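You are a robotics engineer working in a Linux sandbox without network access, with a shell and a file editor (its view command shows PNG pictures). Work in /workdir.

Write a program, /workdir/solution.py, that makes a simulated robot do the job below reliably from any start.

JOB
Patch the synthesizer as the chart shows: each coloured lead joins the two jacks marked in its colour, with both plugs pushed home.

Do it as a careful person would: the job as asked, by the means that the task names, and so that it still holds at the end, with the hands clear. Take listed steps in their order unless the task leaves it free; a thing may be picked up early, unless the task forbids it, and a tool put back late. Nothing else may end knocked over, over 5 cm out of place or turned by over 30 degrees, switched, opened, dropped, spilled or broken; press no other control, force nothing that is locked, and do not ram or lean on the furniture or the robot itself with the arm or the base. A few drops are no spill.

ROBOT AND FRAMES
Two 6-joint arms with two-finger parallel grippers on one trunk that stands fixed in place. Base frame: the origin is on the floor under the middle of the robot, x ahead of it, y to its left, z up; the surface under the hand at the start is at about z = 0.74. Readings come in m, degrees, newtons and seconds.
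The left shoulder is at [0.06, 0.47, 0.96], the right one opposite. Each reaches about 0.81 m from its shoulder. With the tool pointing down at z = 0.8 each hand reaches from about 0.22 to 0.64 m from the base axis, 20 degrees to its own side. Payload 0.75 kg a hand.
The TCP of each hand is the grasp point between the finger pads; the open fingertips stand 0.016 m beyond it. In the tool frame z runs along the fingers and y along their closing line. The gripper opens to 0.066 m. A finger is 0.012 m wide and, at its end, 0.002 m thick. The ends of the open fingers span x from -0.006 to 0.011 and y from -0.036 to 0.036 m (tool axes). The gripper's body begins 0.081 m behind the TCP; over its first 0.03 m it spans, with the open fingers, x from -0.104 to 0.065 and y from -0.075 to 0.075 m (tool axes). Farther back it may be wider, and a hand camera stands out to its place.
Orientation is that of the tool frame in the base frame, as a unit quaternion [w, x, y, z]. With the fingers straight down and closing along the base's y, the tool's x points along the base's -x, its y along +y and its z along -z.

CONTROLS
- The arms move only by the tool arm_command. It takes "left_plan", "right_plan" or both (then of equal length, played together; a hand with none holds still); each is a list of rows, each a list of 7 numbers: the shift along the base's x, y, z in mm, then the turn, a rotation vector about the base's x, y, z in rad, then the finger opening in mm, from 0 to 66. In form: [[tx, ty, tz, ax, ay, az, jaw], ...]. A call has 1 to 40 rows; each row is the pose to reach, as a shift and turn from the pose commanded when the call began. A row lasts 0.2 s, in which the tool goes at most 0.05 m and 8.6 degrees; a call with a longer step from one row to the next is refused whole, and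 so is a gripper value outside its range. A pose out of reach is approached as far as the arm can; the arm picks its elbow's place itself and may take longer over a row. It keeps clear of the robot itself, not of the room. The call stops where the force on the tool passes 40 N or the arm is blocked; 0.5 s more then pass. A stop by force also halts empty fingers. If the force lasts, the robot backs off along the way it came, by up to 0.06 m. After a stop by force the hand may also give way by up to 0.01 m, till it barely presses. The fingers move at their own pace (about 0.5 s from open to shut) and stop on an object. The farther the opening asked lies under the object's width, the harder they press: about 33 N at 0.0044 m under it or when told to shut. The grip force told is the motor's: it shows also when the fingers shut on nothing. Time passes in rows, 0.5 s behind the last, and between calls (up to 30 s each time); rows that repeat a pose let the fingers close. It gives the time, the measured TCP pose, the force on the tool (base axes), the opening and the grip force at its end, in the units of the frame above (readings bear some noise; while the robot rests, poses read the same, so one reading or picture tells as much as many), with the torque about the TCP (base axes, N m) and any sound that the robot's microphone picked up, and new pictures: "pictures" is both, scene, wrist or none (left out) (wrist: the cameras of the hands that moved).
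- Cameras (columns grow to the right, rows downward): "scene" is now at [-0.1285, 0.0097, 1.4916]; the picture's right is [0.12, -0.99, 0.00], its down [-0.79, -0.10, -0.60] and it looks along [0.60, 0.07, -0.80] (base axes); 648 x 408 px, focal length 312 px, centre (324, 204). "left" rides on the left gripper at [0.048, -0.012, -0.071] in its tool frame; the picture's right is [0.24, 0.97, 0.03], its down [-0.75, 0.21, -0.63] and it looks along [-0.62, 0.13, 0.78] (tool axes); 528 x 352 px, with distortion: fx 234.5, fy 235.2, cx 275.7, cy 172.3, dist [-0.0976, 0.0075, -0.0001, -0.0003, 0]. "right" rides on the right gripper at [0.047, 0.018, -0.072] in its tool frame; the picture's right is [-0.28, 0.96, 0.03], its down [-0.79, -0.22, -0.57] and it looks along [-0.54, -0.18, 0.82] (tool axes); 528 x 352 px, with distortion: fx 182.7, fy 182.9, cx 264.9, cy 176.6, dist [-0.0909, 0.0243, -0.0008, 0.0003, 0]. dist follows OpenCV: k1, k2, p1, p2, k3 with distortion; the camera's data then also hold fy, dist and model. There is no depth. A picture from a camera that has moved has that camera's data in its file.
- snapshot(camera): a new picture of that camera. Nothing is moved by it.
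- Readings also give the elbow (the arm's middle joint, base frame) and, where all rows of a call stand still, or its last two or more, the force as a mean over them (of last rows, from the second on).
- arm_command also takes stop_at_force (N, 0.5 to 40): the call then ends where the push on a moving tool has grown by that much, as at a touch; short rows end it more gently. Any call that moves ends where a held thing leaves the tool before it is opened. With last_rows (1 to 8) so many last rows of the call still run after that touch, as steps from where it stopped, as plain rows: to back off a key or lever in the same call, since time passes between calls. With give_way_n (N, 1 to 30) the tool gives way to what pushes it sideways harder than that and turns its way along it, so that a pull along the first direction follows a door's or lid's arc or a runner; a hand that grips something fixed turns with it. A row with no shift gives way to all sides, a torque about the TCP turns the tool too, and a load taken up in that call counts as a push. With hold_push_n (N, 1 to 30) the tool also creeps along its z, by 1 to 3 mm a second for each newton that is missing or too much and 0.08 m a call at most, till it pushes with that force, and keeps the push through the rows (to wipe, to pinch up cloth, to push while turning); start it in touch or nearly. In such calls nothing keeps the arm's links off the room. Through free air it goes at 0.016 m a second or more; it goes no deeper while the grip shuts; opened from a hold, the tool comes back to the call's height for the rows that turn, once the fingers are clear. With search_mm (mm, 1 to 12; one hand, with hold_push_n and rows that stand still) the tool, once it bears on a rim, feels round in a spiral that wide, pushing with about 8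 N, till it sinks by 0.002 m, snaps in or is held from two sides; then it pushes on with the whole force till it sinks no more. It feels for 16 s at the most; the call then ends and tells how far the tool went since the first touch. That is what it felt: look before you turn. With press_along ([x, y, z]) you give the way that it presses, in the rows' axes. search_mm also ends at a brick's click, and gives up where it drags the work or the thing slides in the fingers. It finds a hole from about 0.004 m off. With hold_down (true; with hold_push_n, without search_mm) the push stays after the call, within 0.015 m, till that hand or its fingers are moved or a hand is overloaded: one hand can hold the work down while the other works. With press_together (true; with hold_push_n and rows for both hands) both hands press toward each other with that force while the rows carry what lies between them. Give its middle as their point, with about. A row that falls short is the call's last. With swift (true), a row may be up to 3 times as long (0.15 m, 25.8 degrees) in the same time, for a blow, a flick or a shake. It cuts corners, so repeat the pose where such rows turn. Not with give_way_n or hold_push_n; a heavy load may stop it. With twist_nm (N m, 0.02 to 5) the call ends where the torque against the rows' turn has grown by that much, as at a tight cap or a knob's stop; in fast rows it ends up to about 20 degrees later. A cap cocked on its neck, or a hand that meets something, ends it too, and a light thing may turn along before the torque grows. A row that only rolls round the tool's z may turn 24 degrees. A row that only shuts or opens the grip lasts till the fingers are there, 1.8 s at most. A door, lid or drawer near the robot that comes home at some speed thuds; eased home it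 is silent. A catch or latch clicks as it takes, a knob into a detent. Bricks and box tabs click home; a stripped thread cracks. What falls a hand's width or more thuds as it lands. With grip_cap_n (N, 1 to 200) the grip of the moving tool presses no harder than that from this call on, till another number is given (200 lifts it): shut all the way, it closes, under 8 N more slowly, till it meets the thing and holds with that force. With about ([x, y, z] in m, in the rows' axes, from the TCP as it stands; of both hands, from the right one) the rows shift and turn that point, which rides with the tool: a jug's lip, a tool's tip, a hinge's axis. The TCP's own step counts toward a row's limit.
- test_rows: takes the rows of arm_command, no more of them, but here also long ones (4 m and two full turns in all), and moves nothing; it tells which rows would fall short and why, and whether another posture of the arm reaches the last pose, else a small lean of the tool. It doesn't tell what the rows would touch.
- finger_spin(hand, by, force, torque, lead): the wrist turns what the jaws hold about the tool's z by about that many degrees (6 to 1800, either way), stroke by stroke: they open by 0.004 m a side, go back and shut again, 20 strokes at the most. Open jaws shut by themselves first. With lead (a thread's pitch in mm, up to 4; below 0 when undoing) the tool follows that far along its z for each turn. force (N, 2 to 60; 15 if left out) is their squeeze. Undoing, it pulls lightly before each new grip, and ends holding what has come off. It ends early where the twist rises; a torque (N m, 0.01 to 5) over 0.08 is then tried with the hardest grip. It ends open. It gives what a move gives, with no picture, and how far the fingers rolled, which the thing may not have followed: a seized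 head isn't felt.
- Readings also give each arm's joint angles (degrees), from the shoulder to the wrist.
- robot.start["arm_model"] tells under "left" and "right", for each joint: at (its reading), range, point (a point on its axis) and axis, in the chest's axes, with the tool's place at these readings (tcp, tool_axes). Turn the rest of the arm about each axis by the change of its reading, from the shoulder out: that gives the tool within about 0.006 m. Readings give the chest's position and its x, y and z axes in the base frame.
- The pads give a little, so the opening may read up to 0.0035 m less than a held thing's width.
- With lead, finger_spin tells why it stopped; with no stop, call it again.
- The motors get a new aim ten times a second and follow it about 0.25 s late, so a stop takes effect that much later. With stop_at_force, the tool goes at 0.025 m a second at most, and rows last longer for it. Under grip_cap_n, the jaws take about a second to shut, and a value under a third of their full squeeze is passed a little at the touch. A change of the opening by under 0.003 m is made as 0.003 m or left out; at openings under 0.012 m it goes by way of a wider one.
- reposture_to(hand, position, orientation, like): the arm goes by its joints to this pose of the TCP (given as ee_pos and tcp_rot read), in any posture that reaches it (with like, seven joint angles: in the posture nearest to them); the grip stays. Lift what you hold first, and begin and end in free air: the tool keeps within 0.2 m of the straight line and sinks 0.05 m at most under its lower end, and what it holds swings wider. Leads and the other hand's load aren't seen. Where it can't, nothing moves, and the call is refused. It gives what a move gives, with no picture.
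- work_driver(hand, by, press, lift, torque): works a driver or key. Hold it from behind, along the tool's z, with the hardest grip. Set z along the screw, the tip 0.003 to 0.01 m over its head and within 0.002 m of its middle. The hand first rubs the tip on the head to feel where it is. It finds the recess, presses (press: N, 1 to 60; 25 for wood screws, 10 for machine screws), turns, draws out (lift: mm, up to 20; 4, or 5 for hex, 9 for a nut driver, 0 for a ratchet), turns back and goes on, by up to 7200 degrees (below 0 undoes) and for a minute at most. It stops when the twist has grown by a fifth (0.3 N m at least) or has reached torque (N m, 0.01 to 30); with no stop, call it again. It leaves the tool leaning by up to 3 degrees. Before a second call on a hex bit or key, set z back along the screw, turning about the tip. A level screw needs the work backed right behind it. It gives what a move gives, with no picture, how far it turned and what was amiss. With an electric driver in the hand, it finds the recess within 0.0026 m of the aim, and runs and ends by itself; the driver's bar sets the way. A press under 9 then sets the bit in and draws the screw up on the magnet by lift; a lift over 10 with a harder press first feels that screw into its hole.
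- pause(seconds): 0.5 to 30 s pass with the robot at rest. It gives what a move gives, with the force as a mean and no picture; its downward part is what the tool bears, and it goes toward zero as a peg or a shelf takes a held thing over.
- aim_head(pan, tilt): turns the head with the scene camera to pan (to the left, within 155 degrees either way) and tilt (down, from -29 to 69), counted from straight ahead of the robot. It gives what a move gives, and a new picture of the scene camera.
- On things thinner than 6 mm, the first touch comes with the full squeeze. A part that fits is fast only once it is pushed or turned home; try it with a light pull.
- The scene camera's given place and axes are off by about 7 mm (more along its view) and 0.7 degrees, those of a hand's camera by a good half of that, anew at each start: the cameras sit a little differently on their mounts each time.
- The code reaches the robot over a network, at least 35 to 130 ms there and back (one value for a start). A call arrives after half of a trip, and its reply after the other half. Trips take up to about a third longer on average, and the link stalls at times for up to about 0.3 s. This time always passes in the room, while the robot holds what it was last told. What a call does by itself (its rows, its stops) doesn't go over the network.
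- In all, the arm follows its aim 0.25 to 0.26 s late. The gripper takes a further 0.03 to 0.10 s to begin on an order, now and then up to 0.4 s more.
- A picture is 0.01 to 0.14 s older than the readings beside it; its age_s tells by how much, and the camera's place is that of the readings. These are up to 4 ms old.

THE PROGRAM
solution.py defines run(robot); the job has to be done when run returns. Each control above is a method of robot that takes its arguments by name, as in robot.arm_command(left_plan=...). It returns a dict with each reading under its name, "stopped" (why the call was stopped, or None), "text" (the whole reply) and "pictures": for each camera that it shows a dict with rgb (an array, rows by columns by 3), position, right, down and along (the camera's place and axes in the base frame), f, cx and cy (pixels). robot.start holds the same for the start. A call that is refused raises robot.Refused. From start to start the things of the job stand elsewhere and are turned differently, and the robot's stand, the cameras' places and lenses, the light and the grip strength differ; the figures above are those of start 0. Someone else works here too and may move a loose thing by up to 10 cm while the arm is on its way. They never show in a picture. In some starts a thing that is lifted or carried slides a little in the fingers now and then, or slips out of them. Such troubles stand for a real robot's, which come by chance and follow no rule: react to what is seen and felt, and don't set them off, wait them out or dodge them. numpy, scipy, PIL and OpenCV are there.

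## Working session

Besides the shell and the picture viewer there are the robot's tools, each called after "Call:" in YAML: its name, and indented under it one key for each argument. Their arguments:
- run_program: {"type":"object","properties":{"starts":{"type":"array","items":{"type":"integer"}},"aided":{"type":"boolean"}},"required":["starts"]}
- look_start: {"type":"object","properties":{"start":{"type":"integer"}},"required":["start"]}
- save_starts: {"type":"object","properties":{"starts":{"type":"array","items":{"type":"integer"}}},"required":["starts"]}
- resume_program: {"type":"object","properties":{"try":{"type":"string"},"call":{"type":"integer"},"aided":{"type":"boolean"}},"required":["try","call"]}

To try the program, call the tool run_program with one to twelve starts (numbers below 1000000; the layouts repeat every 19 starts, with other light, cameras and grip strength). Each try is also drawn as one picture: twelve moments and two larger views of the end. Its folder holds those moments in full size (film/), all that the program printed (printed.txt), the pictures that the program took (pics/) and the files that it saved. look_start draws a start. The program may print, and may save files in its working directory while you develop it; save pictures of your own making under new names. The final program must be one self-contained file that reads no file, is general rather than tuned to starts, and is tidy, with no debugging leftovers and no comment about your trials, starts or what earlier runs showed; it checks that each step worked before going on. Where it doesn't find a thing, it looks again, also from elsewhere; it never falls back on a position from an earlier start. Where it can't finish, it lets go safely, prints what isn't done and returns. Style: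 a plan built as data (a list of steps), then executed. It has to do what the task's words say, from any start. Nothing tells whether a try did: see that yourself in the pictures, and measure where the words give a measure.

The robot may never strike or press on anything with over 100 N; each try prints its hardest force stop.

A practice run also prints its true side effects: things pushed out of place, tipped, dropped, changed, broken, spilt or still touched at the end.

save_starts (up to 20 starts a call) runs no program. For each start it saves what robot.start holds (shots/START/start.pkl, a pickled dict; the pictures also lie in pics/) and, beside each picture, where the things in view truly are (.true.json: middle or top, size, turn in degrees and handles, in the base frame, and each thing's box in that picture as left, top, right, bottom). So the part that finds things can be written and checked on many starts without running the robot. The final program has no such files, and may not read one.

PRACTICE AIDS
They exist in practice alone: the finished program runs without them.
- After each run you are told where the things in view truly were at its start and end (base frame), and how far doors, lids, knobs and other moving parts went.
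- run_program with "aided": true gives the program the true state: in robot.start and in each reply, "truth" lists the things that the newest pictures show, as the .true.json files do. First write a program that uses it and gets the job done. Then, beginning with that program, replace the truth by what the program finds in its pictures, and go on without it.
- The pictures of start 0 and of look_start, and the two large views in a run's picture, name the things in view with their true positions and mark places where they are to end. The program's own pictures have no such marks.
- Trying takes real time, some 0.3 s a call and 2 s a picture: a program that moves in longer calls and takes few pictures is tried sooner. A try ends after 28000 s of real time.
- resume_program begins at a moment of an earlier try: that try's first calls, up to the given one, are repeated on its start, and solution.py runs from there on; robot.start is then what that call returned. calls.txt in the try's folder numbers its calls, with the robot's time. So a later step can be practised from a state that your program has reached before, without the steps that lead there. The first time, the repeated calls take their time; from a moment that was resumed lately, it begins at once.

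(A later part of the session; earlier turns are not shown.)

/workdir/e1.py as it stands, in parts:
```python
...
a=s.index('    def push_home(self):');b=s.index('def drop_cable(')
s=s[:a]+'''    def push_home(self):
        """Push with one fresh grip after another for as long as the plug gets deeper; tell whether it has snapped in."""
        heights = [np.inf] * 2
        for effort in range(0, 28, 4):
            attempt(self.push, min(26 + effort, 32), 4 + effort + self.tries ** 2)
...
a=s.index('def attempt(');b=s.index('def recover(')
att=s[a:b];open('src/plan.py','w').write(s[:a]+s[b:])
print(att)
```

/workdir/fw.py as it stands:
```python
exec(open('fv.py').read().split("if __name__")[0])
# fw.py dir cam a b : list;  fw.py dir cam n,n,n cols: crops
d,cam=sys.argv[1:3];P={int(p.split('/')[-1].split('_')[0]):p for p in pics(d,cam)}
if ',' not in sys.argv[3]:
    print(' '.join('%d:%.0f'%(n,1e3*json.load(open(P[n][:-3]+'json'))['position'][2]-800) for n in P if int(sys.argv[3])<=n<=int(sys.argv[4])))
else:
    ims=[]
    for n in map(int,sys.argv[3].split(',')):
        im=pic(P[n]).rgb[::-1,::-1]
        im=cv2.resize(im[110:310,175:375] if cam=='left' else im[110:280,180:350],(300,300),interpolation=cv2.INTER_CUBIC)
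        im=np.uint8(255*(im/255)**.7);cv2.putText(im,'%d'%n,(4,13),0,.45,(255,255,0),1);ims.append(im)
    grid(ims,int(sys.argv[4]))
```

Call:
run_program:
  starts: [172,173,176,177,178,179,183,184,186,188,189,204]

```text
start 172: the program ran to its end; ended at 2109 s after 1378 calls; force stops 0; side effects: none; picture: runs/051_start172/film.png
truly, at the start (base frame, m): red patch lead middle [0.263, -0.35, 0.745]; red plug middle [0.302, -0.251, 0.749], turned -33.0 degrees; red plug middle [0.328, -0.253, 0.749], turned 129.0 degrees; orange patch lead middle [0.38, 0.383, 0.747]; orange plug middle [0.333, 0.262, 0.749], turned -164.0 degrees; orange plug middle [0.358, 0.314, 0.749], turned 122.0 degrees; yellow patch lead middle [0.296, 0.457, 0.745]; yellow plug middle [0.292, 0.34, 0.749], turned 11.0 degrees; yellow plug middle [0.316, 0.353, 0.749], turned -2.0 degrees; green patch lead middle [0.519, 0.398, 0.745]; green plug middle [0.502, 0.27, 0.749], turned -19.0 degrees; green plug middle [0.499, 0.327, 0.749], turned 149.0 degrees; teal patch lead middle [0.592, 0.413, 0.745]; teal plug middle [0.603, 0.291, 0.749], turned -179.0 degrees; teal plug middle [0.681, 0.341, 0.749], turned 56.0 degrees; blue patch lead middle [0.43, -0.323, 0.745]
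truly, at the end (base frame, m): red patch lead middle [0.445, 0.125, 0.883]; red plug middle [0.458, 0.106, 0.806], turned 94.0 degrees; red plug middle [0.467, 0.19, 0.806], turned -174.0 degrees; orange patch lead middle [0.415, 0.111, 0.871]; orange plug middle [0.454, 0.064, 0.806], turned 79.0 degrees; orange plug middle [0.421, 0.195, 0.806], turned 28.0 degrees; yellow patch lead middle [0.417, 0.112, 0.873]; yellow plug middle [0.463, 0.148, 0.806], turned 41.0 degrees; yellow plug middle [0.412, 0.111, 0.806], turned 111.0 degrees; green patch lead middle [0.411, 0.051, 0.884]; green plug middle [0.449, 0.021, 0.806], turned 117.0 degrees; green plug middle [0.366, 0.116, 0.806], turned 119.0 degrees; teal patch lead middle [0.382, 0.009, 0.879]; teal plug middle [0.398, -0.016, 0.806], turned 151.0 degrees; teal plug middle [0.407, 0.069, 0.806], turned 8.0 degrees; blue patch lead middle [0.372, 0.024, 0.865]
Trouble: the red plug does not find its jack

start 173: the program ran to its end; ended at 4022 s after 2609 calls; force stops 0; side effects: none; picture: runs/051_start173/film.png
truly, at the start (base frame, m): red patch lead middle [0.448, -0.234, 0.751]; red plug middle [0.421, -0.123, 0.756], turned 122.0 degrees; red plug middle [0.457, -0.119, 0.756], turned 145.0 degrees; orange patch lead middle [0.334, 0.571, 0.753]; orange plug middle [0.336, 0.463, 0.756], turned 12.0 degrees; orange plug middle [0.384, 0.459, 0.756], turned 17.0 degrees; yellow patch lead middle [0.278, 0.495, 0.751]; yellow plug middle [0.225, 0.396, 0.756], turned 164.0 degrees; yellow plug middle [0.29, 0.373, 0.756], turned 161.0 degrees; green patch lead middle [0.51, 0.528, 0.751]; green plug middle [0.481, 0.424, 0.756], turned 177.0 degrees; green plug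 middle [0.521, 0.407, 0.756], turned 5.0 degrees; teal patch lead middle [0.627, 0.496, 0.751]; teal plug middle [0.637, 0.386, 0.756], turned 34.0 degrees; teal plug middle [0.707, 0.401, 0.756], turned -157.0 degrees; blue patch lead middle [0.496, -0.244, 0.751]
truly, at the end (base frame, m): red patch lead middle [0.443, 0.246, 0.878]; red plug middle [0.478, 0.308, 0.817], turned -137.0 degrees; red plug middle [0.485, 0.218, 0.821], turned -153.0 degrees; orange patch lead middle [0.443, 0.203, 0.867]; orange plug middle [0.429, 0.304, 0.817], turned -43.0 degrees; orange plug middle [0.489, 0.173, 0.817], turned 84.0 degrees; yellow patch lead middle [0.426, 0.228, 0.868]; yellow plug middle [0.482, 0.263, 0.817], turned -17.0 degrees; yellow plug middle [0.436, 0.214, 0.817], turned 135.0 degrees; green patch lead middle [0.455, 0.195, 0.847]; green plug middle [0.386, 0.21, 0.817], turned -15.0 degrees; green plug middle [0.492, 0.128, 0.817], turned 68.0 degrees; teal patch lead middle [0.422, 0.096, 0.887]; teal plug middle [0.439, 0.169, 0.817], turned 71.0 degrees; teal plug middle [0.446, 0.079, 0.817], turned 110.0 degrees; blue patch lead middle [0.399, 0.109, 0.865]
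Trouble: the yellow plug does not go home
Trouble: the red plug does not go home
Trouble: the red plug does not go home
Trouble: the left hand got no good hold
Trouble: the red plug does not go home
Trouble: the red plug has turned in the right hand
Trouble: the red plug has turned in the right hand
Trouble: the red plug does not go home
Trouble: the red plug has turned in the right hand
Trouble: the right hand does not see the red plug
Trouble: the red plug does not go home
Trouble: the red plug has turned in the right hand
Trouble: the red plug does not go home
Trouble: the red plug does not go home
Trouble: the red plug has turned in the right hand
Trouble: the red plug does not find its jack
Not done: the red lead is not home in both its jacks

start 176: the program ran to its end; ended at 2308 s after 1389 calls; force stops 0; side effects: none; picture: runs/051_start176/film.png
truly, at the start (base frame, m): red patch lead middle [0.265, -0.309, 0.741]; red plug middle [0.313, -0.209, 0.744], turned -33.0 degrees; red plug middle [0.338, -0.227, 0.744], turned -35.0 degrees; orange patch lead middle [0.328, 0.419, 0.742]; orange plug middle [0.32, 0.303, 0.745], turned 149.0 degrees; orange plug middle [0.361, 0.321, 0.744], turned 5.0 degrees; yellow patch lead middle [0.264, 0.425, 0.742]; yellow plug middle [0.252, 0.346, 0.744], turned 14.0 degrees; yellow plug middle [0.233, 0.308, 0.744], turned -50.0 degrees; green patch lead middle [0.512, 0.401, 0.74]; green plug middle [0.479, 0.295, 0.744], turned 3.0 degrees; green plug middle [0.515, 0.291, 0.744], turned 161.0 degrees; teal patch lead middle [0.698, 0.289, 0.74]; teal plug middle [0.591, 0.235, 0.744], turned -41.0 degrees; teal plug middle [0.663, 0.183, 0.744], turned 3.0 degrees; blue patch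 lead middle [0.407, -0.35, 0.74]
truly, at the end (base frame, m): red patch lead middle [0.387, 0.097, 0.868]; red plug middle [0.413, 0.087, 0.797], turned 55.0 degrees; red plug middle [0.394, 0.163, 0.797], turned -143.0 degrees; orange patch lead middle [0.366, 0.072, 0.852]; orange plug middle [0.352, 0.153, 0.797], turned 51.0 degrees; orange plug middle [0.422, 0.049, 0.797], turned 82.0 degrees; yellow patch lead middle [0.368, 0.1, 0.862]; yellow plug middle [0.403, 0.125, 0.797], turned 14.0 degrees; yellow plug middle [0.371, 0.077, 0.797], turned -162.0 degrees; green patch lead middle [0.377, 0.011, 0.862]; green plug middle [0.431, 0.01, 0.797], turned 70.0 degrees; green plug middle [0.329, 0.067, 0.797], turned 49.0 degrees; teal patch lead middle [0.377, -0.024, 0.871]; teal plug middle [0.398, -0.038, 0.797], turned 83.0 degrees; teal plug middle [0.38, 0.038, 0.797], turned -20.0 degrees; blue patch lead middle [0.386, -0.018, 0.838]
Trouble: something holds the left arm back
Trouble: the right hand does not see the yellow plug
Trouble: the yellow plug has turned in the left hand
Trouble: the yellow plug has turned in the left hand
Trouble: the right hand got no good hold
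Trouble: the right hand got no good hold
Trouble: something holds the left arm back
Trouble: a move was stopped: out of reach

start 177: the program ran to its end; ended at 3734 s after 2232 calls; force stops 0; side effects: none; picture: runs/051_start177/film.png
truly, at the start (base frame, m): red patch lead middle [0.449, -0.342, 0.739]; red plug middle [0.407, -0.229, 0.743], turned -174.0 degrees; red plug middle [0.477, -0.231, 0.743], turned 176.0 degrees; orange patch lead middle [0.453, 0.454, 0.741]; orange plug middle [0.403, 0.357, 0.743], turned 168.0 degrees; orange plug middle [0.442, 0.334, 0.743], turned 169.0 degrees; yellow patch lead middle [0.348, 0.415, 0.742]; yellow plug middle [0.292, 0.299, 0.744], turned -161.0 degrees; yellow plug middle [0.316, 0.346, 0.743], turned 114.0 degrees; green patch lead middle [0.572, 0.447, 0.739]; green plug middle [0.536, 0.345, 0.743], turned 6.0 degrees; green plug middle [0.585, 0.326, 0.743], turned 173.0 degrees; teal patch lead middle [0.658, 0.366, 0.739]; teal plug middle [0.664, 0.248, 0.743], turned 19.0 degrees; teal plug middle [0.731, 0.275, 0.743], turned -167.0 degrees; blue patch lead middle [0.663, -0.227, 0.739]
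truly, at the end (base frame, m): red patch lead middle [0.461, 0.127, 0.875]; red plug middle [0.478, 0.19, 0.803], turned 113.0 degrees; red plug middle [0.48, 0.103, 0.803], turned 49.0 degrees; orange patch lead middle [0.429, 0.109, 0.849]; orange plug middle [0.481, 0.06, 0.803], turned 66.0 degrees; orange plug middle [0.43, 0.189, 0.803], turned 29.0 degrees; yellow patch lead middle [0.424, 0.108, 0.864]; yellow plug middle [0.479, 0.147, 0.803], turned 75.0 degrees; yellow plug middle [0.432, 0.102, 0.803], turned 101.0 degrees; green patch lead middle [0.44, 0.011, 0.857]; green plug middle [0.482, 0.016, 0.803], turned 98.0 degrees; green plug middle [0.385, 0.1, 0.803], turned 17.0 degrees; teal patch lead middle [0.411, 0.004, 0.877]; teal plug middle [0.436, -0.029, 0.803], turned 155.0 degrees; teal plug middle [0.433, 0.058, 0.803], turned -5.0 degrees; blue patch lead middle [0.406, 0.008, 0.88]
Trouble: no blue plug was found that can be picked up
Trouble: no blue plug was found that can be picked up
Trouble: the right hand got no good hold
Trouble: no blue plug was found that can be picked up
Trouble: the right hand got no good hold
Trouble: no blue plug was found that can be picked up
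Trouble: no blue plug was found that can be picked up
Trouble: no blue plug was found that can be picked up
Trouble: no blue plug was found that can be picked up
Trouble: the right hand got no good hold
Trouble: no blue plug was found that can be picked up
Trouble: the blue lead had to be laid elsewhere first
Trouble: the blue plug does not find its jack

start 178: the program ran to its end; ended at 2193 s after 1336 calls; force stops 0; side effects: none; picture: runs/051_start178/film.png
truly, at the start (base frame, m): red patch lead middle [0.375, -0.244, 0.736]; red plug middle [0.328, -0.148, 0.74], turned 14.0 degrees; red plug middle [0.365, -0.126, 0.74], turned 21.0 degrees; orange patch lead middle [0.399, 0.492, 0.736]; orange plug middle [0.365, 0.392, 0.74], turned 174.0 degrees; orange plug middle [0.405, 0.37, 0.74], turned 142.0 degrees; yellow patch lead middle [0.317, 0.464, 0.736]; yellow plug middle [0.276, 0.357, 0.74], turned 2.0 degrees; yellow plug middle [0.348, 0.348, 0.74], turned 14.0 degrees; green patch lead middle [0.543, 0.489, 0.736]; green plug middle [0.507, 0.389, 0.74], turned 172.0 degrees; green plug middle [0.531, 0.372, 0.74], turned 159.0 degrees; teal patch lead middle [0.689, 0.413, 0.736]; teal plug middle [0.578, 0.386, 0.74], turned -27.0 degrees; teal plug middle [0.614, 0.319, 0.74], turned 128.0 degrees; blue patch lead middle [0.44, -0.265, 0.736]
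truly, at the end (base frame, m): red patch lead middle [0.431, 0.191, 0.872]; red plug middle [0.459, 0.176, 0.799], turned 54.0 degrees; red plug middle [0.445, 0.261, 0.799], turned -171.0 degrees; orange patch lead middle [0.407, 0.165, 0.846]; orange plug middle [0.465, 0.134, 0.799], turned 89.0 degrees; orange plug middle [0.399, 0.254, 0.799], turned 2.0 degrees; yellow patch lead middle [0.403, 0.175, 0.858]; yellow plug middle [0.452, 0.219, 0.799], turned 6.0 degrees; yellow plug middle [0.412, 0.169, 0.799], turned 75.0 degrees; green patch lead middle [0.41, 0.095, 0.856]; green plug middle [0.472, 0.091, 0.799], turned 76.0 degrees; green plug middle [0.366, 0.162, 0.799], turned 0.0 degrees; teal patch lead middle [0.407, 0.065, 0.872]; teal plug middle [0.432, 0.042, 0.799], turned 124.0 degrees; teal plug middle [0.419, 0.127, 0.799], turned -45.0 degrees; blue patch lead middle [0.381, 0.072, 0.842]
Trouble: the teal plug does not find its jack

start 179: the program ran to its end; ended at 2141 s after 1365 calls; force stops 0; side effects: none; picture: runs/051_start179/film.png
truly, at the start (base frame, m): red patch lead middle [0.378, -0.221, 0.736]; red plug middle [0.386, -0.148, 0.742], turned 87.0 degrees; red plug middle [0.379, -0.096, 0.739], turned 20.0 degrees; orange patch lead middle [0.4, 0.467, 0.736]; orange plug middle [0.377, 0.358, 0.739], turned 174.0 degrees; orange plug middle [0.413, 0.357, 0.739], turned 26.0 degrees; yellow patch lead middle [0.371, 0.397, 0.736]; yellow plug middle [0.288, 0.311, 0.739], turned -35.0 degrees; yellow plug middle [0.362, 0.286, 0.739], turned -23.0 degrees; green patch lead middle [0.538, 0.528, 0.737]; green plug middle [0.559, 0.439, 0.739], turned -75.0 degrees; green plug middle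 [0.529, 0.428, 0.739], turned -154.0 degrees; teal patch lead middle [0.64, 0.393, 0.736]; teal plug middle [0.538, 0.31, 0.739], turned -38.0 degrees; teal plug middle [0.724, 0.295, 0.739], turned -136.0 degrees; blue patch lead middle [0.392, -0.339, 0.736]
truly, at the end (base frame, m): red patch lead middle [0.467, 0.168, 0.867]; red plug middle [0.479, 0.154, 0.792], turned 80.0 degrees; red plug middle [0.491, 0.23, 0.792], turned 134.0 degrees; orange patch lead middle [0.441, 0.156, 0.857]; orange plug middle [0.449, 0.237, 0.792], turned 21.0 degrees; orange plug middle [0.473, 0.115, 0.792], turned 47.0 degrees; yellow patch lead middle [0.452, 0.149, 0.853]; yellow plug middle [0.437, 0.16, 0.792], turned 93.0 degrees; yellow plug middle [0.485, 0.192, 0.792], turned 15.0 degrees; green patch lead middle [0.411, 0.091, 0.864]; green plug middle [0.395, 0.167, 0.792], turned -73.0 degrees; green plug middle [0.467, 0.077, 0.792], turned 104.0 degrees; teal patch lead middle [0.402, 0.074, 0.862]; teal plug middle [0.419, 0.045, 0.792], turned 88.0 degrees; teal plug middle [0.431, 0.122, 0.792], turned -20.0 degrees; blue patch lead middle [0.386, 0.08, 0.846]

start 183: the program ran to its end; ended at 2516 s after 1620 calls; force stops 0; side effects: none; picture: runs/051_start183/film.png
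truly, at the start (base frame, m): red patch lead middle [0.351, -0.424, 0.753]; red plug middle [0.307, -0.311, 0.756], turned 12.0 degrees; red plug middle [0.359, -0.316, 0.756], turned -2.0 degrees; orange patch lead middle [0.464, 0.326, 0.751]; orange plug middle [0.418, 0.219, 0.756], turned -4.0 degrees; orange plug middle [0.451, 0.215, 0.756], turned -14.0 degrees; yellow patch lead middle [0.395, 0.372, 0.751]; yellow plug middle [0.351, 0.267, 0.756], turned 0.0 degrees; yellow plug middle [0.386, 0.258, 0.756], turned -2.0 degrees; green patch lead middle [0.623, 0.292, 0.751]; green plug middle [0.587, 0.189, 0.756], turned 164.0 degrees; green plug middle [0.601, 0.18, 0.756], turned 150.0 degrees; teal patch lead middle [0.626, 0.327, 0.753]; teal plug middle [0.631, 0.198, 0.756], turned 3.0 degrees; teal plug middle [0.666, 0.241, 0.756], turned 1.0 degrees; blue patch lead middle [0.388, -0.413, 0.751]
truly, at the end (base frame, m): red patch lead middle [0.468, 0.037, 0.877]; red plug middle [0.474, 0.024, 0.815], turned 40.0 degrees; red plug middle [0.494, 0.109, 0.815], turned -146.0 degrees; orange patch lead middle [0.436, 0.017, 0.863]; orange plug middle [0.464, -0.018, 0.815], turned 82.0 degrees; orange plug middle [0.447, 0.12, 0.815], turned 41.0 degrees; yellow patch lead middle [0.44, 0.041, 0.882]; yellow plug middle [0.484, 0.067, 0.815], turned 50.0 degrees; yellow plug middle [0.427, 0.035, 0.815], turned 95.0 degrees; green patch lead middle [0.416, -0.025, 0.883]; green plug middle [0.454, -0.06, 0.815], turned 109.0 degrees; green plug middle [0.381, 0.046, 0.815], turned 8.0 degrees; teal patch lead middle [0.401, -0.075, 0.891]; teal plug middle [0.398, -0.092, 0.815], turned 133.0 degrees; teal plug middle [0.417, -0.007,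 0.815], turned 14.0 degrees; blue patch lead middle [0.378, -0.049, 0.872]
Trouble: the left hand does not see the purple plug
Trouble: the blue plug does not find its jack
Trouble: the teal plug does not find its jack

start 184: the program ran to its end; ended at 2321 s after 1480 calls; force stops 0; side effects: none; picture: runs/051_start184/film.png
truly, at the start (base frame, m): red patch lead middle [0.419, -0.272, 0.748]; red plug middle [0.388, -0.173, 0.752], turned 125.0 degrees; red plug middle [0.428, -0.155, 0.752], turned 168.0 degrees; orange patch lead middle [0.321, 0.441, 0.748]; orange plug middle [0.348, 0.338, 0.752], turned 7.0 degrees; orange plug middle [0.366, 0.343, 0.752], turned -171.0 degrees; yellow patch lead middle [0.248, 0.314, 0.751]; yellow plug middle [0.268, 0.192, 0.753], turned -161.0 degrees; yellow plug middle [0.274, 0.248, 0.752], turned 153.0 degrees; green patch lead middle [0.438, 0.471, 0.75]; green plug middle [0.46, 0.355, 0.752], turned 11.0 degrees; green plug middle [0.49, 0.385, 0.752], turned 10.0 degrees; teal patch lead middle [0.549, 0.494, 0.748]; teal plug middle [0.529, 0.391, 0.752], turned -176.0 degrees; teal plug middle [0.58, 0.379, 0.752], turned 162.0 degrees; blue patch lead middle [0.518, -0.284, 0.748]
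truly, at the end (base frame, m): red patch lead middle [0.434, 0.154, 0.867]; red plug middle [0.458, 0.219, 0.806], turned -163.0 degrees; red plug middle [0.431, 0.144, 0.806], turned 31.0 degrees; orange patch lead middle [0.409, 0.156, 0.89]; orange plug middle [0.417, 0.107, 0.806], turned 56.0 degrees; orange plug middle [0.417, 0.234, 0.806], turned 28.0 degrees; yellow patch lead middle [0.411, 0.137, 0.833]; yellow plug middle [0.39, 0.159, 0.806], turned 91.0 degrees; yellow plug middle [0.445, 0.181, 0.806], turned 109.0 degrees; green patch lead middle [0.376, 0.102, 0.875]; green plug middle [0.403, 0.07, 0.806], turned 96.0 degrees; green plug middle [0.349, 0.175, 0.806], turned 50.0 degrees; teal patch lead middle [0.335, 0.06, 0.867]; teal plug middle [0.376, 0.122, 0.806], turned -80.0 degrees; teal plug middle [0.349, 0.048, 0.806], turned -48.0 degrees; blue patch lead middle [0.354, 0.075, 0.852]
Trouble: the right hand does not see the white plug
Trouble: something holds the left arm back
Trouble: the teal plug does not find its jack
Trouble: the teal plug does not find its jack

start 186: the program ran to its end; ended at 2295 s after 1433 calls; force stops 0; side effects: none; picture: runs/051_start186/film.png
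truly, at the start (base frame, m): red patch lead middle [0.316, -0.223, 0.738]; red plug middle [0.304, -0.11, 0.74], turned -1.0 degrees; red plug middle [0.338, -0.119, 0.74], turned -5.0 degrees; orange patch lead middle [0.313, 0.367, 0.74]; orange plug middle [0.251, 0.271, 0.74], turned -27.0 degrees; orange plug middle [0.276, 0.273, 0.74], turned -35.0 degrees; yellow patch lead middle [0.368, 0.562, 0.737]; yellow plug middle [0.262, 0.493, 0.74], turned -41.0 degrees; yellow plug middle [0.35, 0.456, 0.74], turned 134.0 degrees; green patch lead middle [0.583, 0.33, 0.737]; green plug middle [0.573, 0.227, 0.74], turned 18.0 degrees; green plug middle [0.631, 0.219, 0.74], turned -170.0 degrees; teal patch lead middle [0.639, 0.533, 0.737]; teal plug middle [0.594, 0.429, 0.74], turned 1.0 degrees; teal plug middle [0.639, 0.425, 0.74], turned 1.0 degrees; blue patch lead middle [0.365, -0.219, 0.738]
truly, at the end (base frame, m): red patch lead middle [0.424, 0.188, 0.871]; red plug middle [0.433, 0.173, 0.794], turned 63.0 degrees; red plug middle [0.452, 0.249, 0.794], turned 164.0 degrees; orange patch lead middle [0.383, 0.18, 0.855]; orange plug middle [0.423, 0.135, 0.794], turned 96.0 degrees; orange plug middle [0.41, 0.259, 0.794], turned 48.0 degrees; yellow patch lead middle [0.393, 0.179, 0.861]; yellow plug middle [0.391, 0.184, 0.794], turned 83.0 degrees; yellow plug middle [0.442, 0.211, 0.794], turned -5.0 degrees; green patch lead middle [0.372, 0.119, 0.858]; green plug middle [0.413, 0.097, 0.794], turned 106.0 degrees; green plug middle [0.349, 0.194, 0.794], turned 56.0 degrees; teal patch lead middle [0.359, 0.094, 0.871]; teal plug middle [0.362, 0.07, 0.794], turned 87.0 degrees; teal plug middle [0.381, 0.146, 0.794], turned 23.0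 degrees; blue patch lead middle [0.358, 0.095, 0.825]

start 188: the program ran to its end; ended at 2051 s after 1315 calls; force stops 0; side effects: none; picture: runs/051_start188/film.png
truly, at the start (base frame, m): red patch lead middle [0.379, -0.323, 0.749]; red plug middle [0.321, -0.227, 0.753], turned 105.0 degrees; red plug middle [0.377, -0.211, 0.753], turned 108.0 degrees; orange patch lead middle [0.249, 0.446, 0.749]; orange plug middle [0.259, 0.334, 0.753], turned -180.0 degrees; orange plug middle [0.294, 0.343, 0.753], turned 30.0 degrees; yellow patch lead middle [0.303, 0.341, 0.75]; yellow plug middle [0.3, 0.229, 0.753], turned 7.0 degrees; yellow plug middle [0.336, 0.232, 0.753], turned 7.0 degrees; green patch lead middle [0.48, 0.439, 0.749]; green plug middle [0.482, 0.325, 0.753], turned 178.0 degrees; green plug middle [0.536, 0.343, 0.753], turned -174.0 degrees; teal patch lead middle [0.62, 0.462, 0.749]; teal plug middle [0.6, 0.351, 0.753], turned 8.0 degrees; teal plug middle [0.635, 0.351, 0.753], turned 48.0 degrees; blue patch lead middle [0.476, -0.302, 0.749]
truly, at the end (base frame, m): red patch lead middle [0.466, 0.154, 0.87]; red plug middle [0.487, 0.22, 0.809], turned 168.0 degrees; red plug middle [0.488, 0.137, 0.809], turned 64.0 degrees; orange patch lead middle [0.434, 0.141, 0.866]; orange plug middle [0.489, 0.096, 0.809], turned 74.0 degrees; orange plug middle [0.441, 0.219, 0.809], turned 16.0 degrees; yellow patch lead middle [0.439, 0.144, 0.875]; yellow plug middle [0.443, 0.136, 0.809], turned 86.0 degrees; yellow plug middle [0.487, 0.179, 0.809], turned -44.0 degrees; green patch lead middle [0.429, 0.057, 0.871]; green plug middle [0.397, 0.136, 0.809], turned 58.0 degrees; green plug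 middle [0.49, 0.054, 0.809], turned 79.0 degrees; teal patch lead middle [0.417, 0.035, 0.871]; teal plug middle [0.445, 0.012, 0.809], turned 84.0 degrees; teal plug middle [0.444, 0.095, 0.809], turned 15.0 degrees; blue patch lead middle [0.409, 0.05, 0.862]
Trouble: the right hand got no good hold

start 189: the program ran to its end; ended at 2386 s after 1499 calls; force stops 0; side effects: none; picture: runs/051_start189/film.png
truly, at the start (base frame, m): red patch lead middle [0.425, -0.17, 0.751]; red plug middle [0.469, -0.064, 0.755], turned 142.0 degrees; red plug middle [0.503, -0.092, 0.755], turned 141.0 degrees; orange patch lead middle [0.305, 0.499, 0.751]; orange plug middle [0.301, 0.386, 0.755], turned 17.0 degrees; orange plug middle [0.326, 0.392, 0.755], turned -180.0 degrees; yellow patch lead middle [0.246, 0.456, 0.751]; yellow plug middle [0.209, 0.353, 0.755], turned 0.0 degrees; yellow plug middle [0.269, 0.34, 0.755], turned 26.0 degrees; green patch lead middle [0.453, 0.548, 0.751]; green plug middle [0.437, 0.444, 0.755], turned 4.0 degrees; green plug middle [0.463, 0.433, 0.755], turned 173.0 degrees; teal patch lead middle [0.581, 0.507, 0.751]; teal plug middle [0.566, 0.398, 0.755], turned 17.0 degrees; teal plug middle [0.657, 0.407, 0.755], turned -159.0 degrees; blue patch lead middle [0.513, -0.21, 0.751]
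truly, at the end (base frame, m): red patch lead middle [0.424, 0.24, 0.883]; red plug middle [0.454, 0.303, 0.81], turned 80.0 degrees; red plug middle [0.468, 0.223, 0.81], turned 62.0 degrees; orange patch lead middle [0.414, 0.213, 0.857]; orange plug middle [0.411, 0.295, 0.81], turned 4.0 degrees; orange plug middle [0.475, 0.183, 0.81], turned 95.0 degrees; yellow patch lead middle [0.417, 0.221, 0.872]; yellow plug middle [0.461, 0.263, 0.81], turned -31.0 degrees; yellow plug middle [0.425, 0.216, 0.81], turned 93.0 degrees; green patch lead middle [0.423, 0.144, 0.855]; green plug middle [0.482, 0.143, 0.81], turned 67.0 degrees; green plug middle [0.381, 0.208, 0.81], turned -72.0 degrees; teal patch lead middle [0.414, 0.115, 0.872]; teal plug middle [0.446, 0.096, 0.81], turned 104.0 degrees; blue patch lead middle [0.399, 0.128, 0.864]; blue plug middle [0.439, 0.136, 0.81], turned 111.0 degrees
Trouble: the right hand got no good hold
Trouble: a move was stopped: stopped in row 9 (left hand): the held thing left the tool; the commanded pose is now the measured one
Trouble: the purple plug has turned in the right hand
Trouble: the blue plug does not find its jack
Trouble: the blue plug has turned in the right hand

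start 204: the program ran to its end; ended at 2457 s after 1555 calls; force stops 0; side effects: none; picture: runs/051_start204/film.png
truly, at the start (base frame, m): red patch lead middle [0.358, -0.356, 0.751]; red plug middle [0.343, -0.242, 0.754], turned 2.0 degrees; red plug middle [0.374, -0.251, 0.754], turned 0.0 degrees; orange patch lead middle [0.479, 0.408, 0.752]; orange plug middle [0.359, 0.432, 0.754], turned 102.0 degrees; orange plug middle [0.42, 0.287, 0.754], turned 162.0 degrees; yellow patch lead middle [0.325, 0.335, 0.75]; yellow plug middle [0.345, 0.209, 0.754], turned -167.0 degrees; yellow plug middle [0.394, 0.263, 0.754], turned -161.0 degrees; green patch lead middle [0.598, 0.403, 0.75]; green plug middle [0.564, 0.296, 0.754], turned -8.0 degrees; green plug middle [0.598, 0.291, 0.754], turned 165.0 degrees; teal patch lead middle [0.673, 0.378, 0.75]; teal plug middle [0.669, 0.266, 0.754], turned 168.0 degrees; teal plug middle [0.738, 0.28, 0.754], turned 72.0 degrees; blue patch lead middle [0.408, -0.36, 0.752]
truly, at the end (base frame, m): red patch lead middle [0.514, 0.099, 0.878]; red plug middle [0.538, 0.083, 0.81], turned 74.0 degrees; red plug middle [0.543, 0.165, 0.81], turned -179.0 degrees; orange patch lead middle [0.505, 0.098, 0.894]; orange plug middle [0.535, 0.043, 0.81], turned 6.0 degrees; orange plug middle [0.498, 0.168, 0.81], turned 27.0 degrees; yellow patch lead middle [0.49, 0.093, 0.876]; yellow plug middle [0.493, 0.087, 0.81], turned 97.0 degrees; yellow plug middle [0.541, 0.125, 0.81], turned 58.0 degrees; green patch lead middle [0.488, 0.011, 0.861]; green plug middle [0.532, 0.002, 0.81], turned 117.0 degrees; green plug middle [0.448, 0.09, 0.81], turned -9.0 degrees; teal patch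 lead middle [0.478, -0.009, 0.883]; teal plug middle [0.485, -0.036, 0.811], turned 116.0 degrees; teal plug middle [0.49, 0.046, 0.81], turned 14.0 degrees; blue patch lead middle [0.474, 0.002, 0.864]
Trouble: the left hand does not see the white plug
Trouble: the blue plug does not go home
```

```bash
cd /workdir && cmp solution.py solution_051.py && cat fv.py && python fv.py 051; for d in runs/051_start*; do echo $d $(grep -c Trouble $d/printed.txt) $(grep "Not done" $d/printed.txt); done; ls runs/051_start204 runs/051_start204/film
```

```text
from dev import *; loadall(); import json
def pic(p):
    j=json.load(open(p[:-3]+'json'));j['rgb']=np.ascontiguousarray(cv2.imread(p)[...,::-1]);return View(j)
def pics(d,cam='*'): return sorted(glob.glob(f'/workdir/runs/{d}/pics/*_{cam}.png'),key=lambda p:int(p.split('/')[-1].split('_')[0]))
if __name__=='__main__':
    ims=[]
    for d in sorted(glob.glob('/workdir/runs/%s_start*'%sys.argv[1])):
        d=d.split('/')[-1];P=pics(d,'scene');v=pic(P[-1]);pan,size,_=find_panel(pic(P[1]));c=v.project(pan[:3,3]+[.02,0,.01])
        k=380/length(v.project(apply(pan,[0,.23,0]))-v.project(apply(pan,[0,-.23,0])))
        im=cv2.warpAffine(v.rgb,np.array([[k,0,200-k*c[0]],[0,k,135-k*c[1]]]),(400,270),flags=cv2.INTER_CUBIC);cv2.putText(im,d,(3,262),0,.45,(255,255,0),1);ims.append(im)
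    grid(ims,4)
runs/051_start172 1
runs/051_start173 16 Not done: the red lead is not home in both its jacks
runs/051_start176 8
runs/051_start177 13
runs/051_start178 1
runs/051_start179 0
runs/051_start183 3
runs/051_start184 4
runs/051_start186 0
runs/051_start188 1
runs/051_start189 5
runs/051_start204 2
runs/051_start204:
calls.txt
film
film.png
pics
printed.txt
solution.py

runs/051_start204/film:
00_0s.png
01_94s.png
02_192s.png
03_425s.png
04_673s.png
05_942s.png
06_1252s.png
07_1529s.png
08_1810s.png
09_2108s.png
10_2358s.png
11_2457s.png
```

View /workdir/v/a.png

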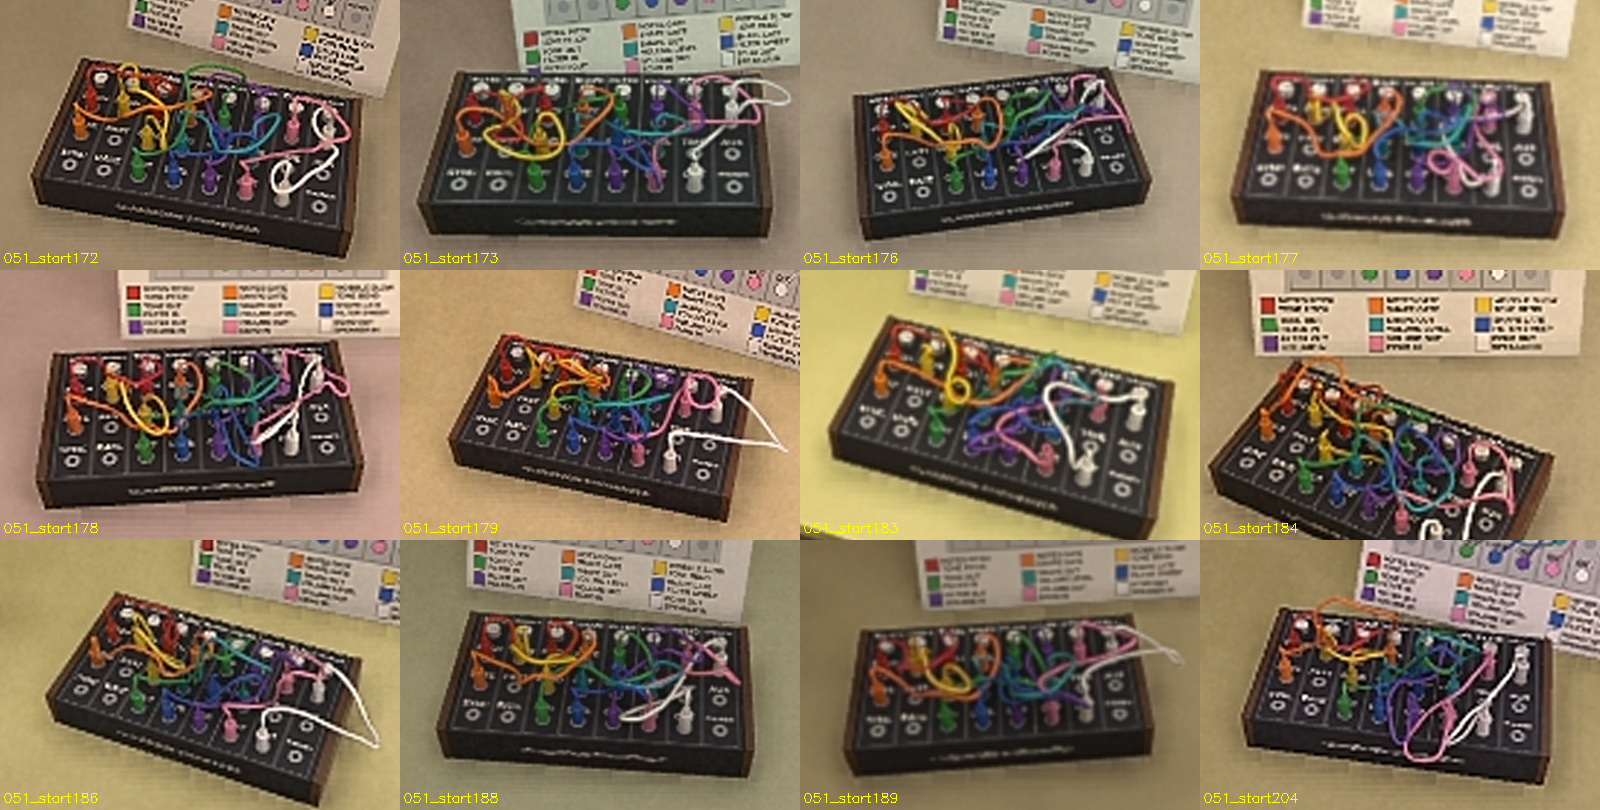

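```bash
cd /workdir && python fw.py 051_start173 left 1500 3300; echo; python fw.py 051_start204 left 550 1150; cat runs/051_start173/printed.txt | tail -3
```

```text
1505:153 1506:153 1509:121 1526:120 1527:120 1544:119 1545:119 1564:78 1576:76 1588:74 1608:491 1612:511 1614:510 1621:505 1623:505 1630:506 1651:155 1652:155 1655:124 1672:123 1673:123 1690:122 1691:122 1710:80 1718:77 1727:78 1742:477 1746:505 1749:507 1752:512 1754:510 1761:512 1781:152 1782:152 1785:121 1802:120 1803:120 1820:120 1821:120 1828:113 1835:112 1844:112 1864:77 1874:77 1886:77 1901:516 1905:512 1908:483 1910:522 1917:521 1940:154 1941:154 1944:122 1961:121 1962:121 1979:121 1980:121 1996:81 2010:81 2026:81 2033:107 2048:513 2052:506 2080:508 2082:521 2084:511 2091:524 2112:155 2113:155 2116:121 2133:121 2134:121 2151:119 2152:119 2166:78 2178:77 2191:77 2203:77 2210:105 2228:502 2232:154 2233:154 2236:121 2253:119 2254:119 2271:119 2272:119 2287:77 2296:76 2310:76 2316:103 2335:493 2339:148 2340:148 2343:114 2360:113 2361:113 2378:114 2379:114 2396:76 2409:74 2422:75 2432:75 2445:74 2457:73 2472:298 2475:283 2477:322 2484:317 2494:156 2495:156 2498:125 2515:124 2516:124 2533:124 2534:124 2542:116 2550:115 2558:115 2564:115 2570:115 2576:114 2587:295 2600:315 2602:305 2609:302 2622:154 2623:154 2626:121 2643:120 2644:120

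564:493 566:492 574:494 594:140 595:140 598:105 623:294 625:266 632:256 642:136 643:136 646:104 659:63 668:64 681:64 693:64 711:247 724:248 726:250 733:248 743:140 744:140 747:107 764:105 765:105 775:100 807:124 809:117 812:75 814:58 834:485 836:487 844:487 869:133 870:132 873:100 890:72 915:279 917:252 924:246 934:144 935:144 938:109 971:118 973:121 976:67 978:49 998:484 1000:477 1007:478 1032:135 1033:135 1036:97 1053:98 1054:98 1071:99 1072:99 1101:286 1103:262 1110:254 1120:144 1121:144 1124:112
Trouble: the red plug has turned in the right hand
Trouble: the red plug does not find its jack
Not done: the red lead is not home in both its jacks
```

View /workdir/runs/051_start204/film.png

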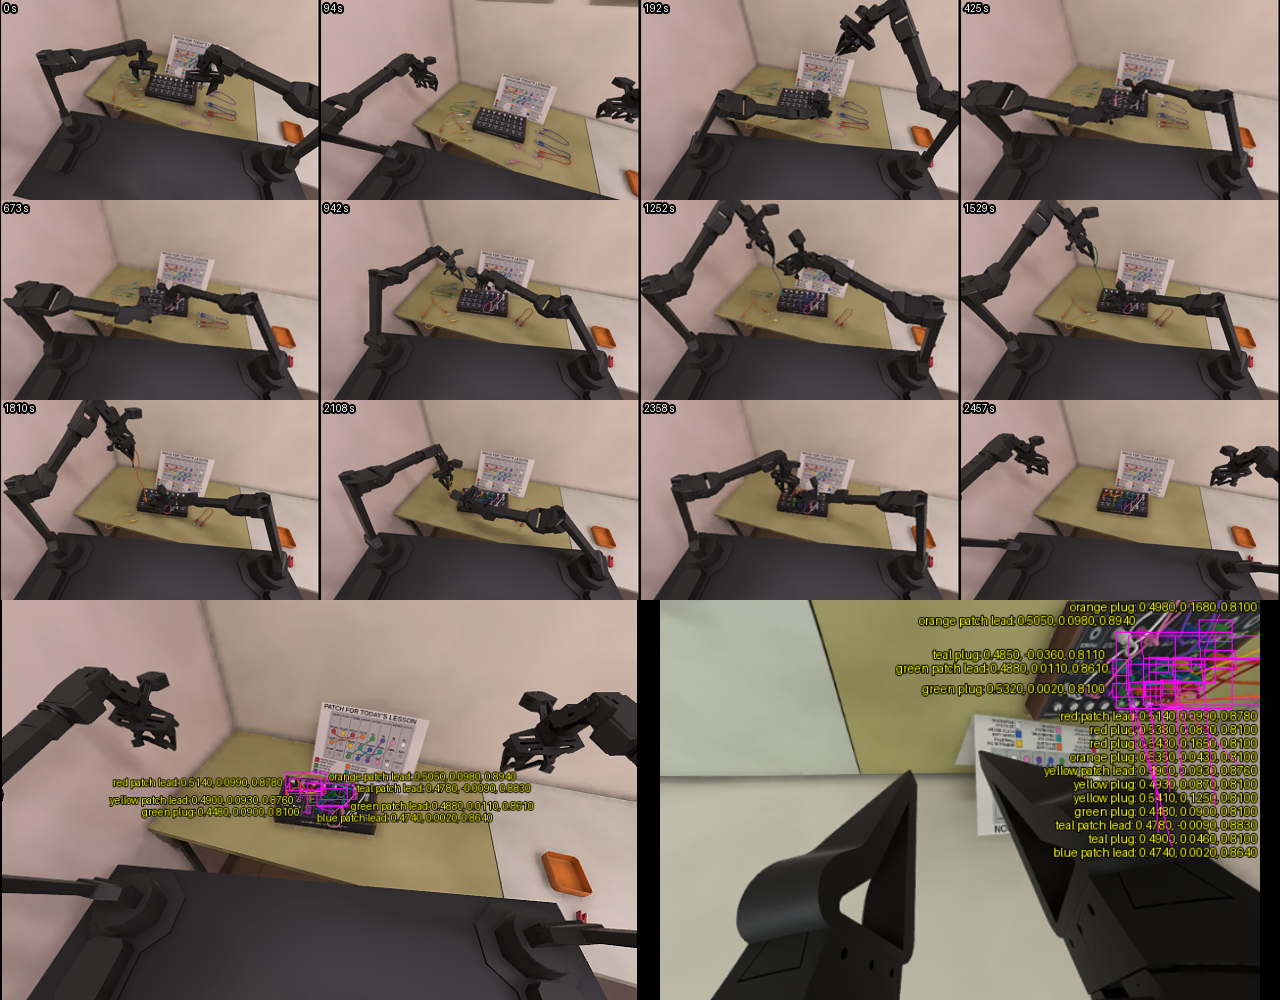

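```bash
cd /workdir && python fw.py 051_start173 left 1506,1545,1588,1652,1691,1727,1782,1821,1886,1941,1980,2026,2113,2152,2203,2233,2272,2310,2340,2379,2457 6
```

```text
(no output)
```

View /workdir/v/a.png

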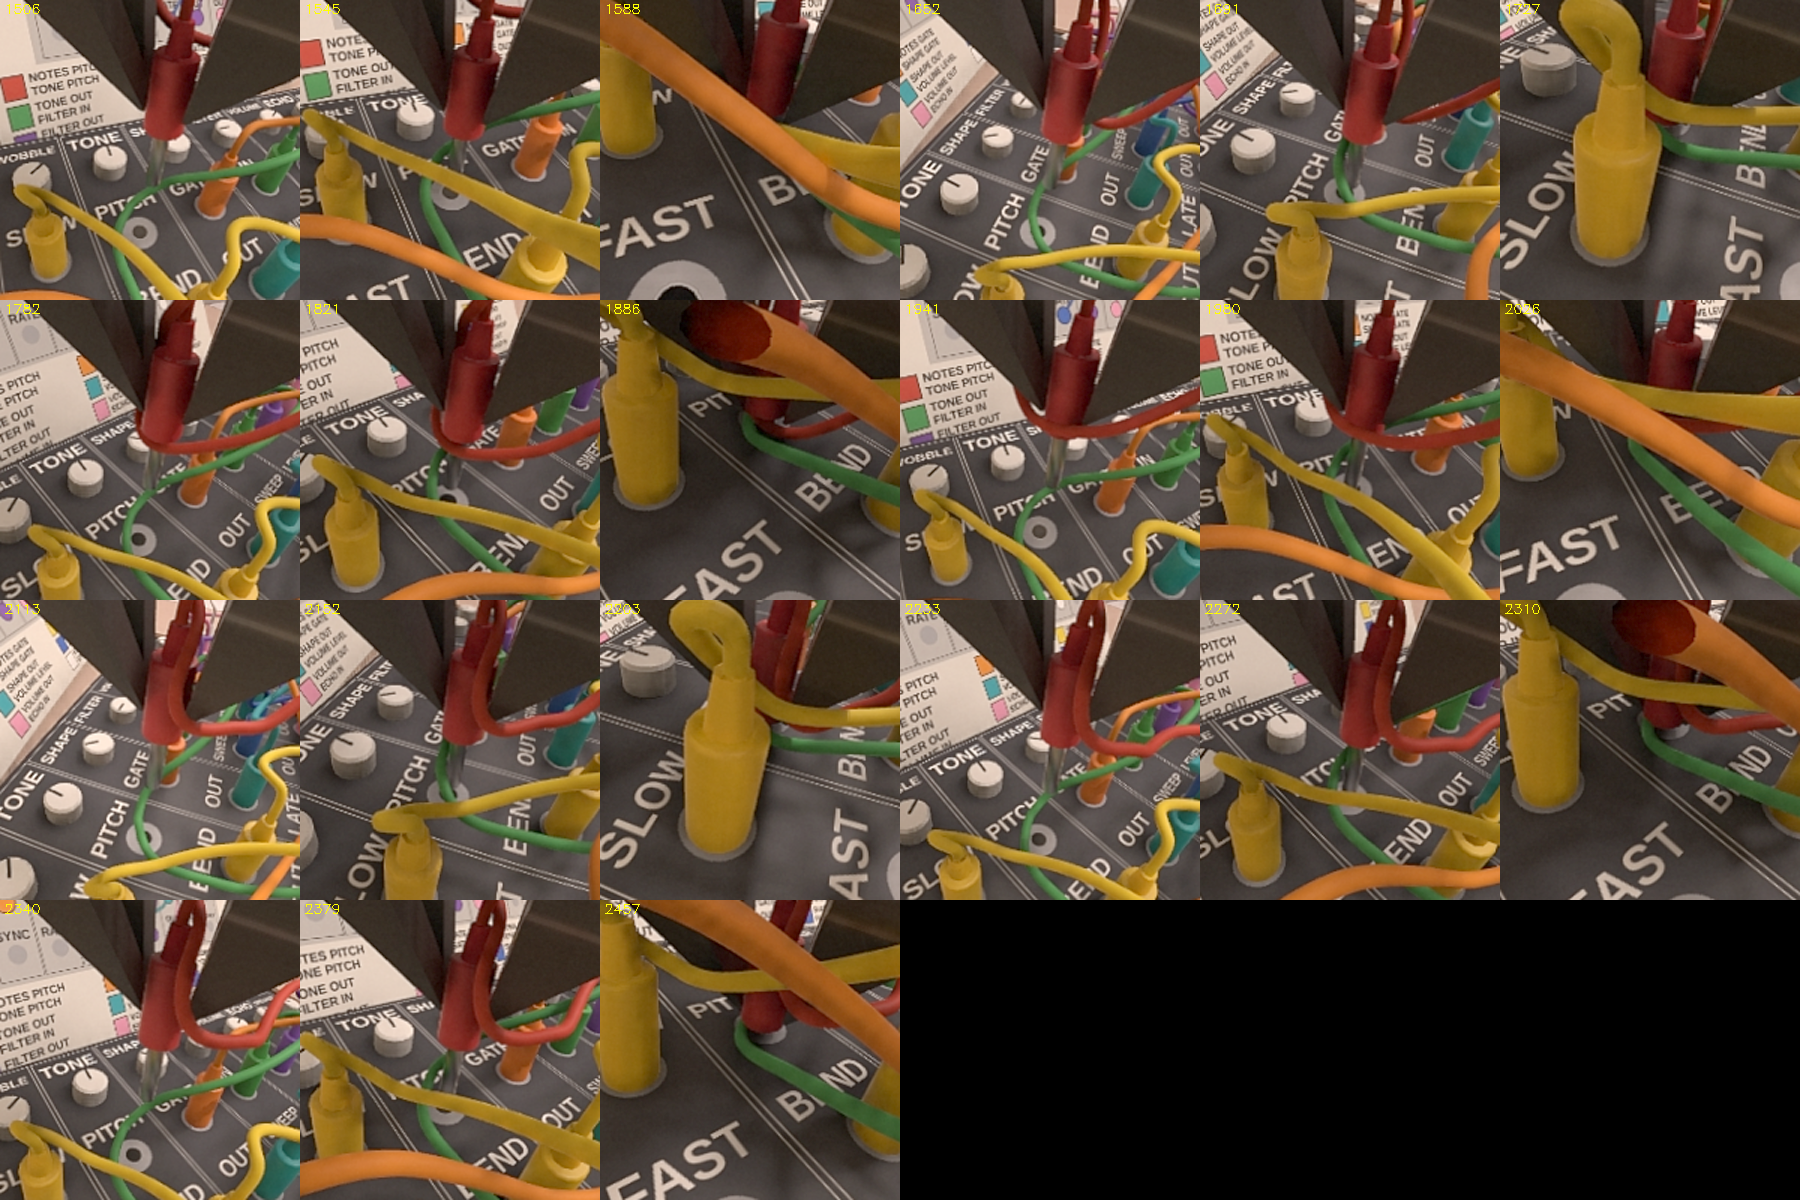

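```bash
cd /workdir && python fw.py 051_start173 left 1300,1506,1509,1527,1545 5 2>/dev/null; python fw.py 051_start173 left 1506,1509,1527,1545,1652,1655,1673,1691,1782,1785,1803,1821,1941,1944,1962,1980,2113,2116,2134,2152,2340,2343,2361,2379 4; python - <<'EOF'
import cv2
im=cv2.imread('/workdir/v/a.png');h=im.shape[0]//2
import numpy as np
cv2.imwrite('/workdir/v/a.png',cv2.resize(np.hstack([im[:h],im[h:]]),None,fx=.75,fy=.75,interpolation=cv2.INTER_AREA))
EOF
python fw.py 051_start173 left 1330 1510; ls -l --time-style=full-iso runs/051_start*/film.png | awk '{print $7,$9}'
```

```text
1332:498 1354:152 1355:152 1358:122 1375:119 1376:119 1393:120 1394:120 1412:82 1425:78 1435:77 1445:76 1464:501 1468:508 1470:507 1477:508 1505:153 1506:153 1509:121
00:00:00.000000000 runs/051_start172/film.png
00:00:00.000000000 runs/051_start173/film.png
00:00:00.000000000 runs/051_start176/film.png
00:00:00.000000000 runs/051_start177/film.png
00:00:00.000000000 runs/051_start178/film.png
00:00:00.000000000 runs/051_start179/film.png
00:00:00.000000000 runs/051_start183/film.png
00:00:00.000000000 runs/051_start184/film.png
00:00:00.000000000 runs/051_start186/film.png
00:00:00.000000000 runs/051_start188/film.png
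00:00:00.000000000 runs/051_start189/film.png
00:00:00.000000000 runs/051_start204/film.png
```

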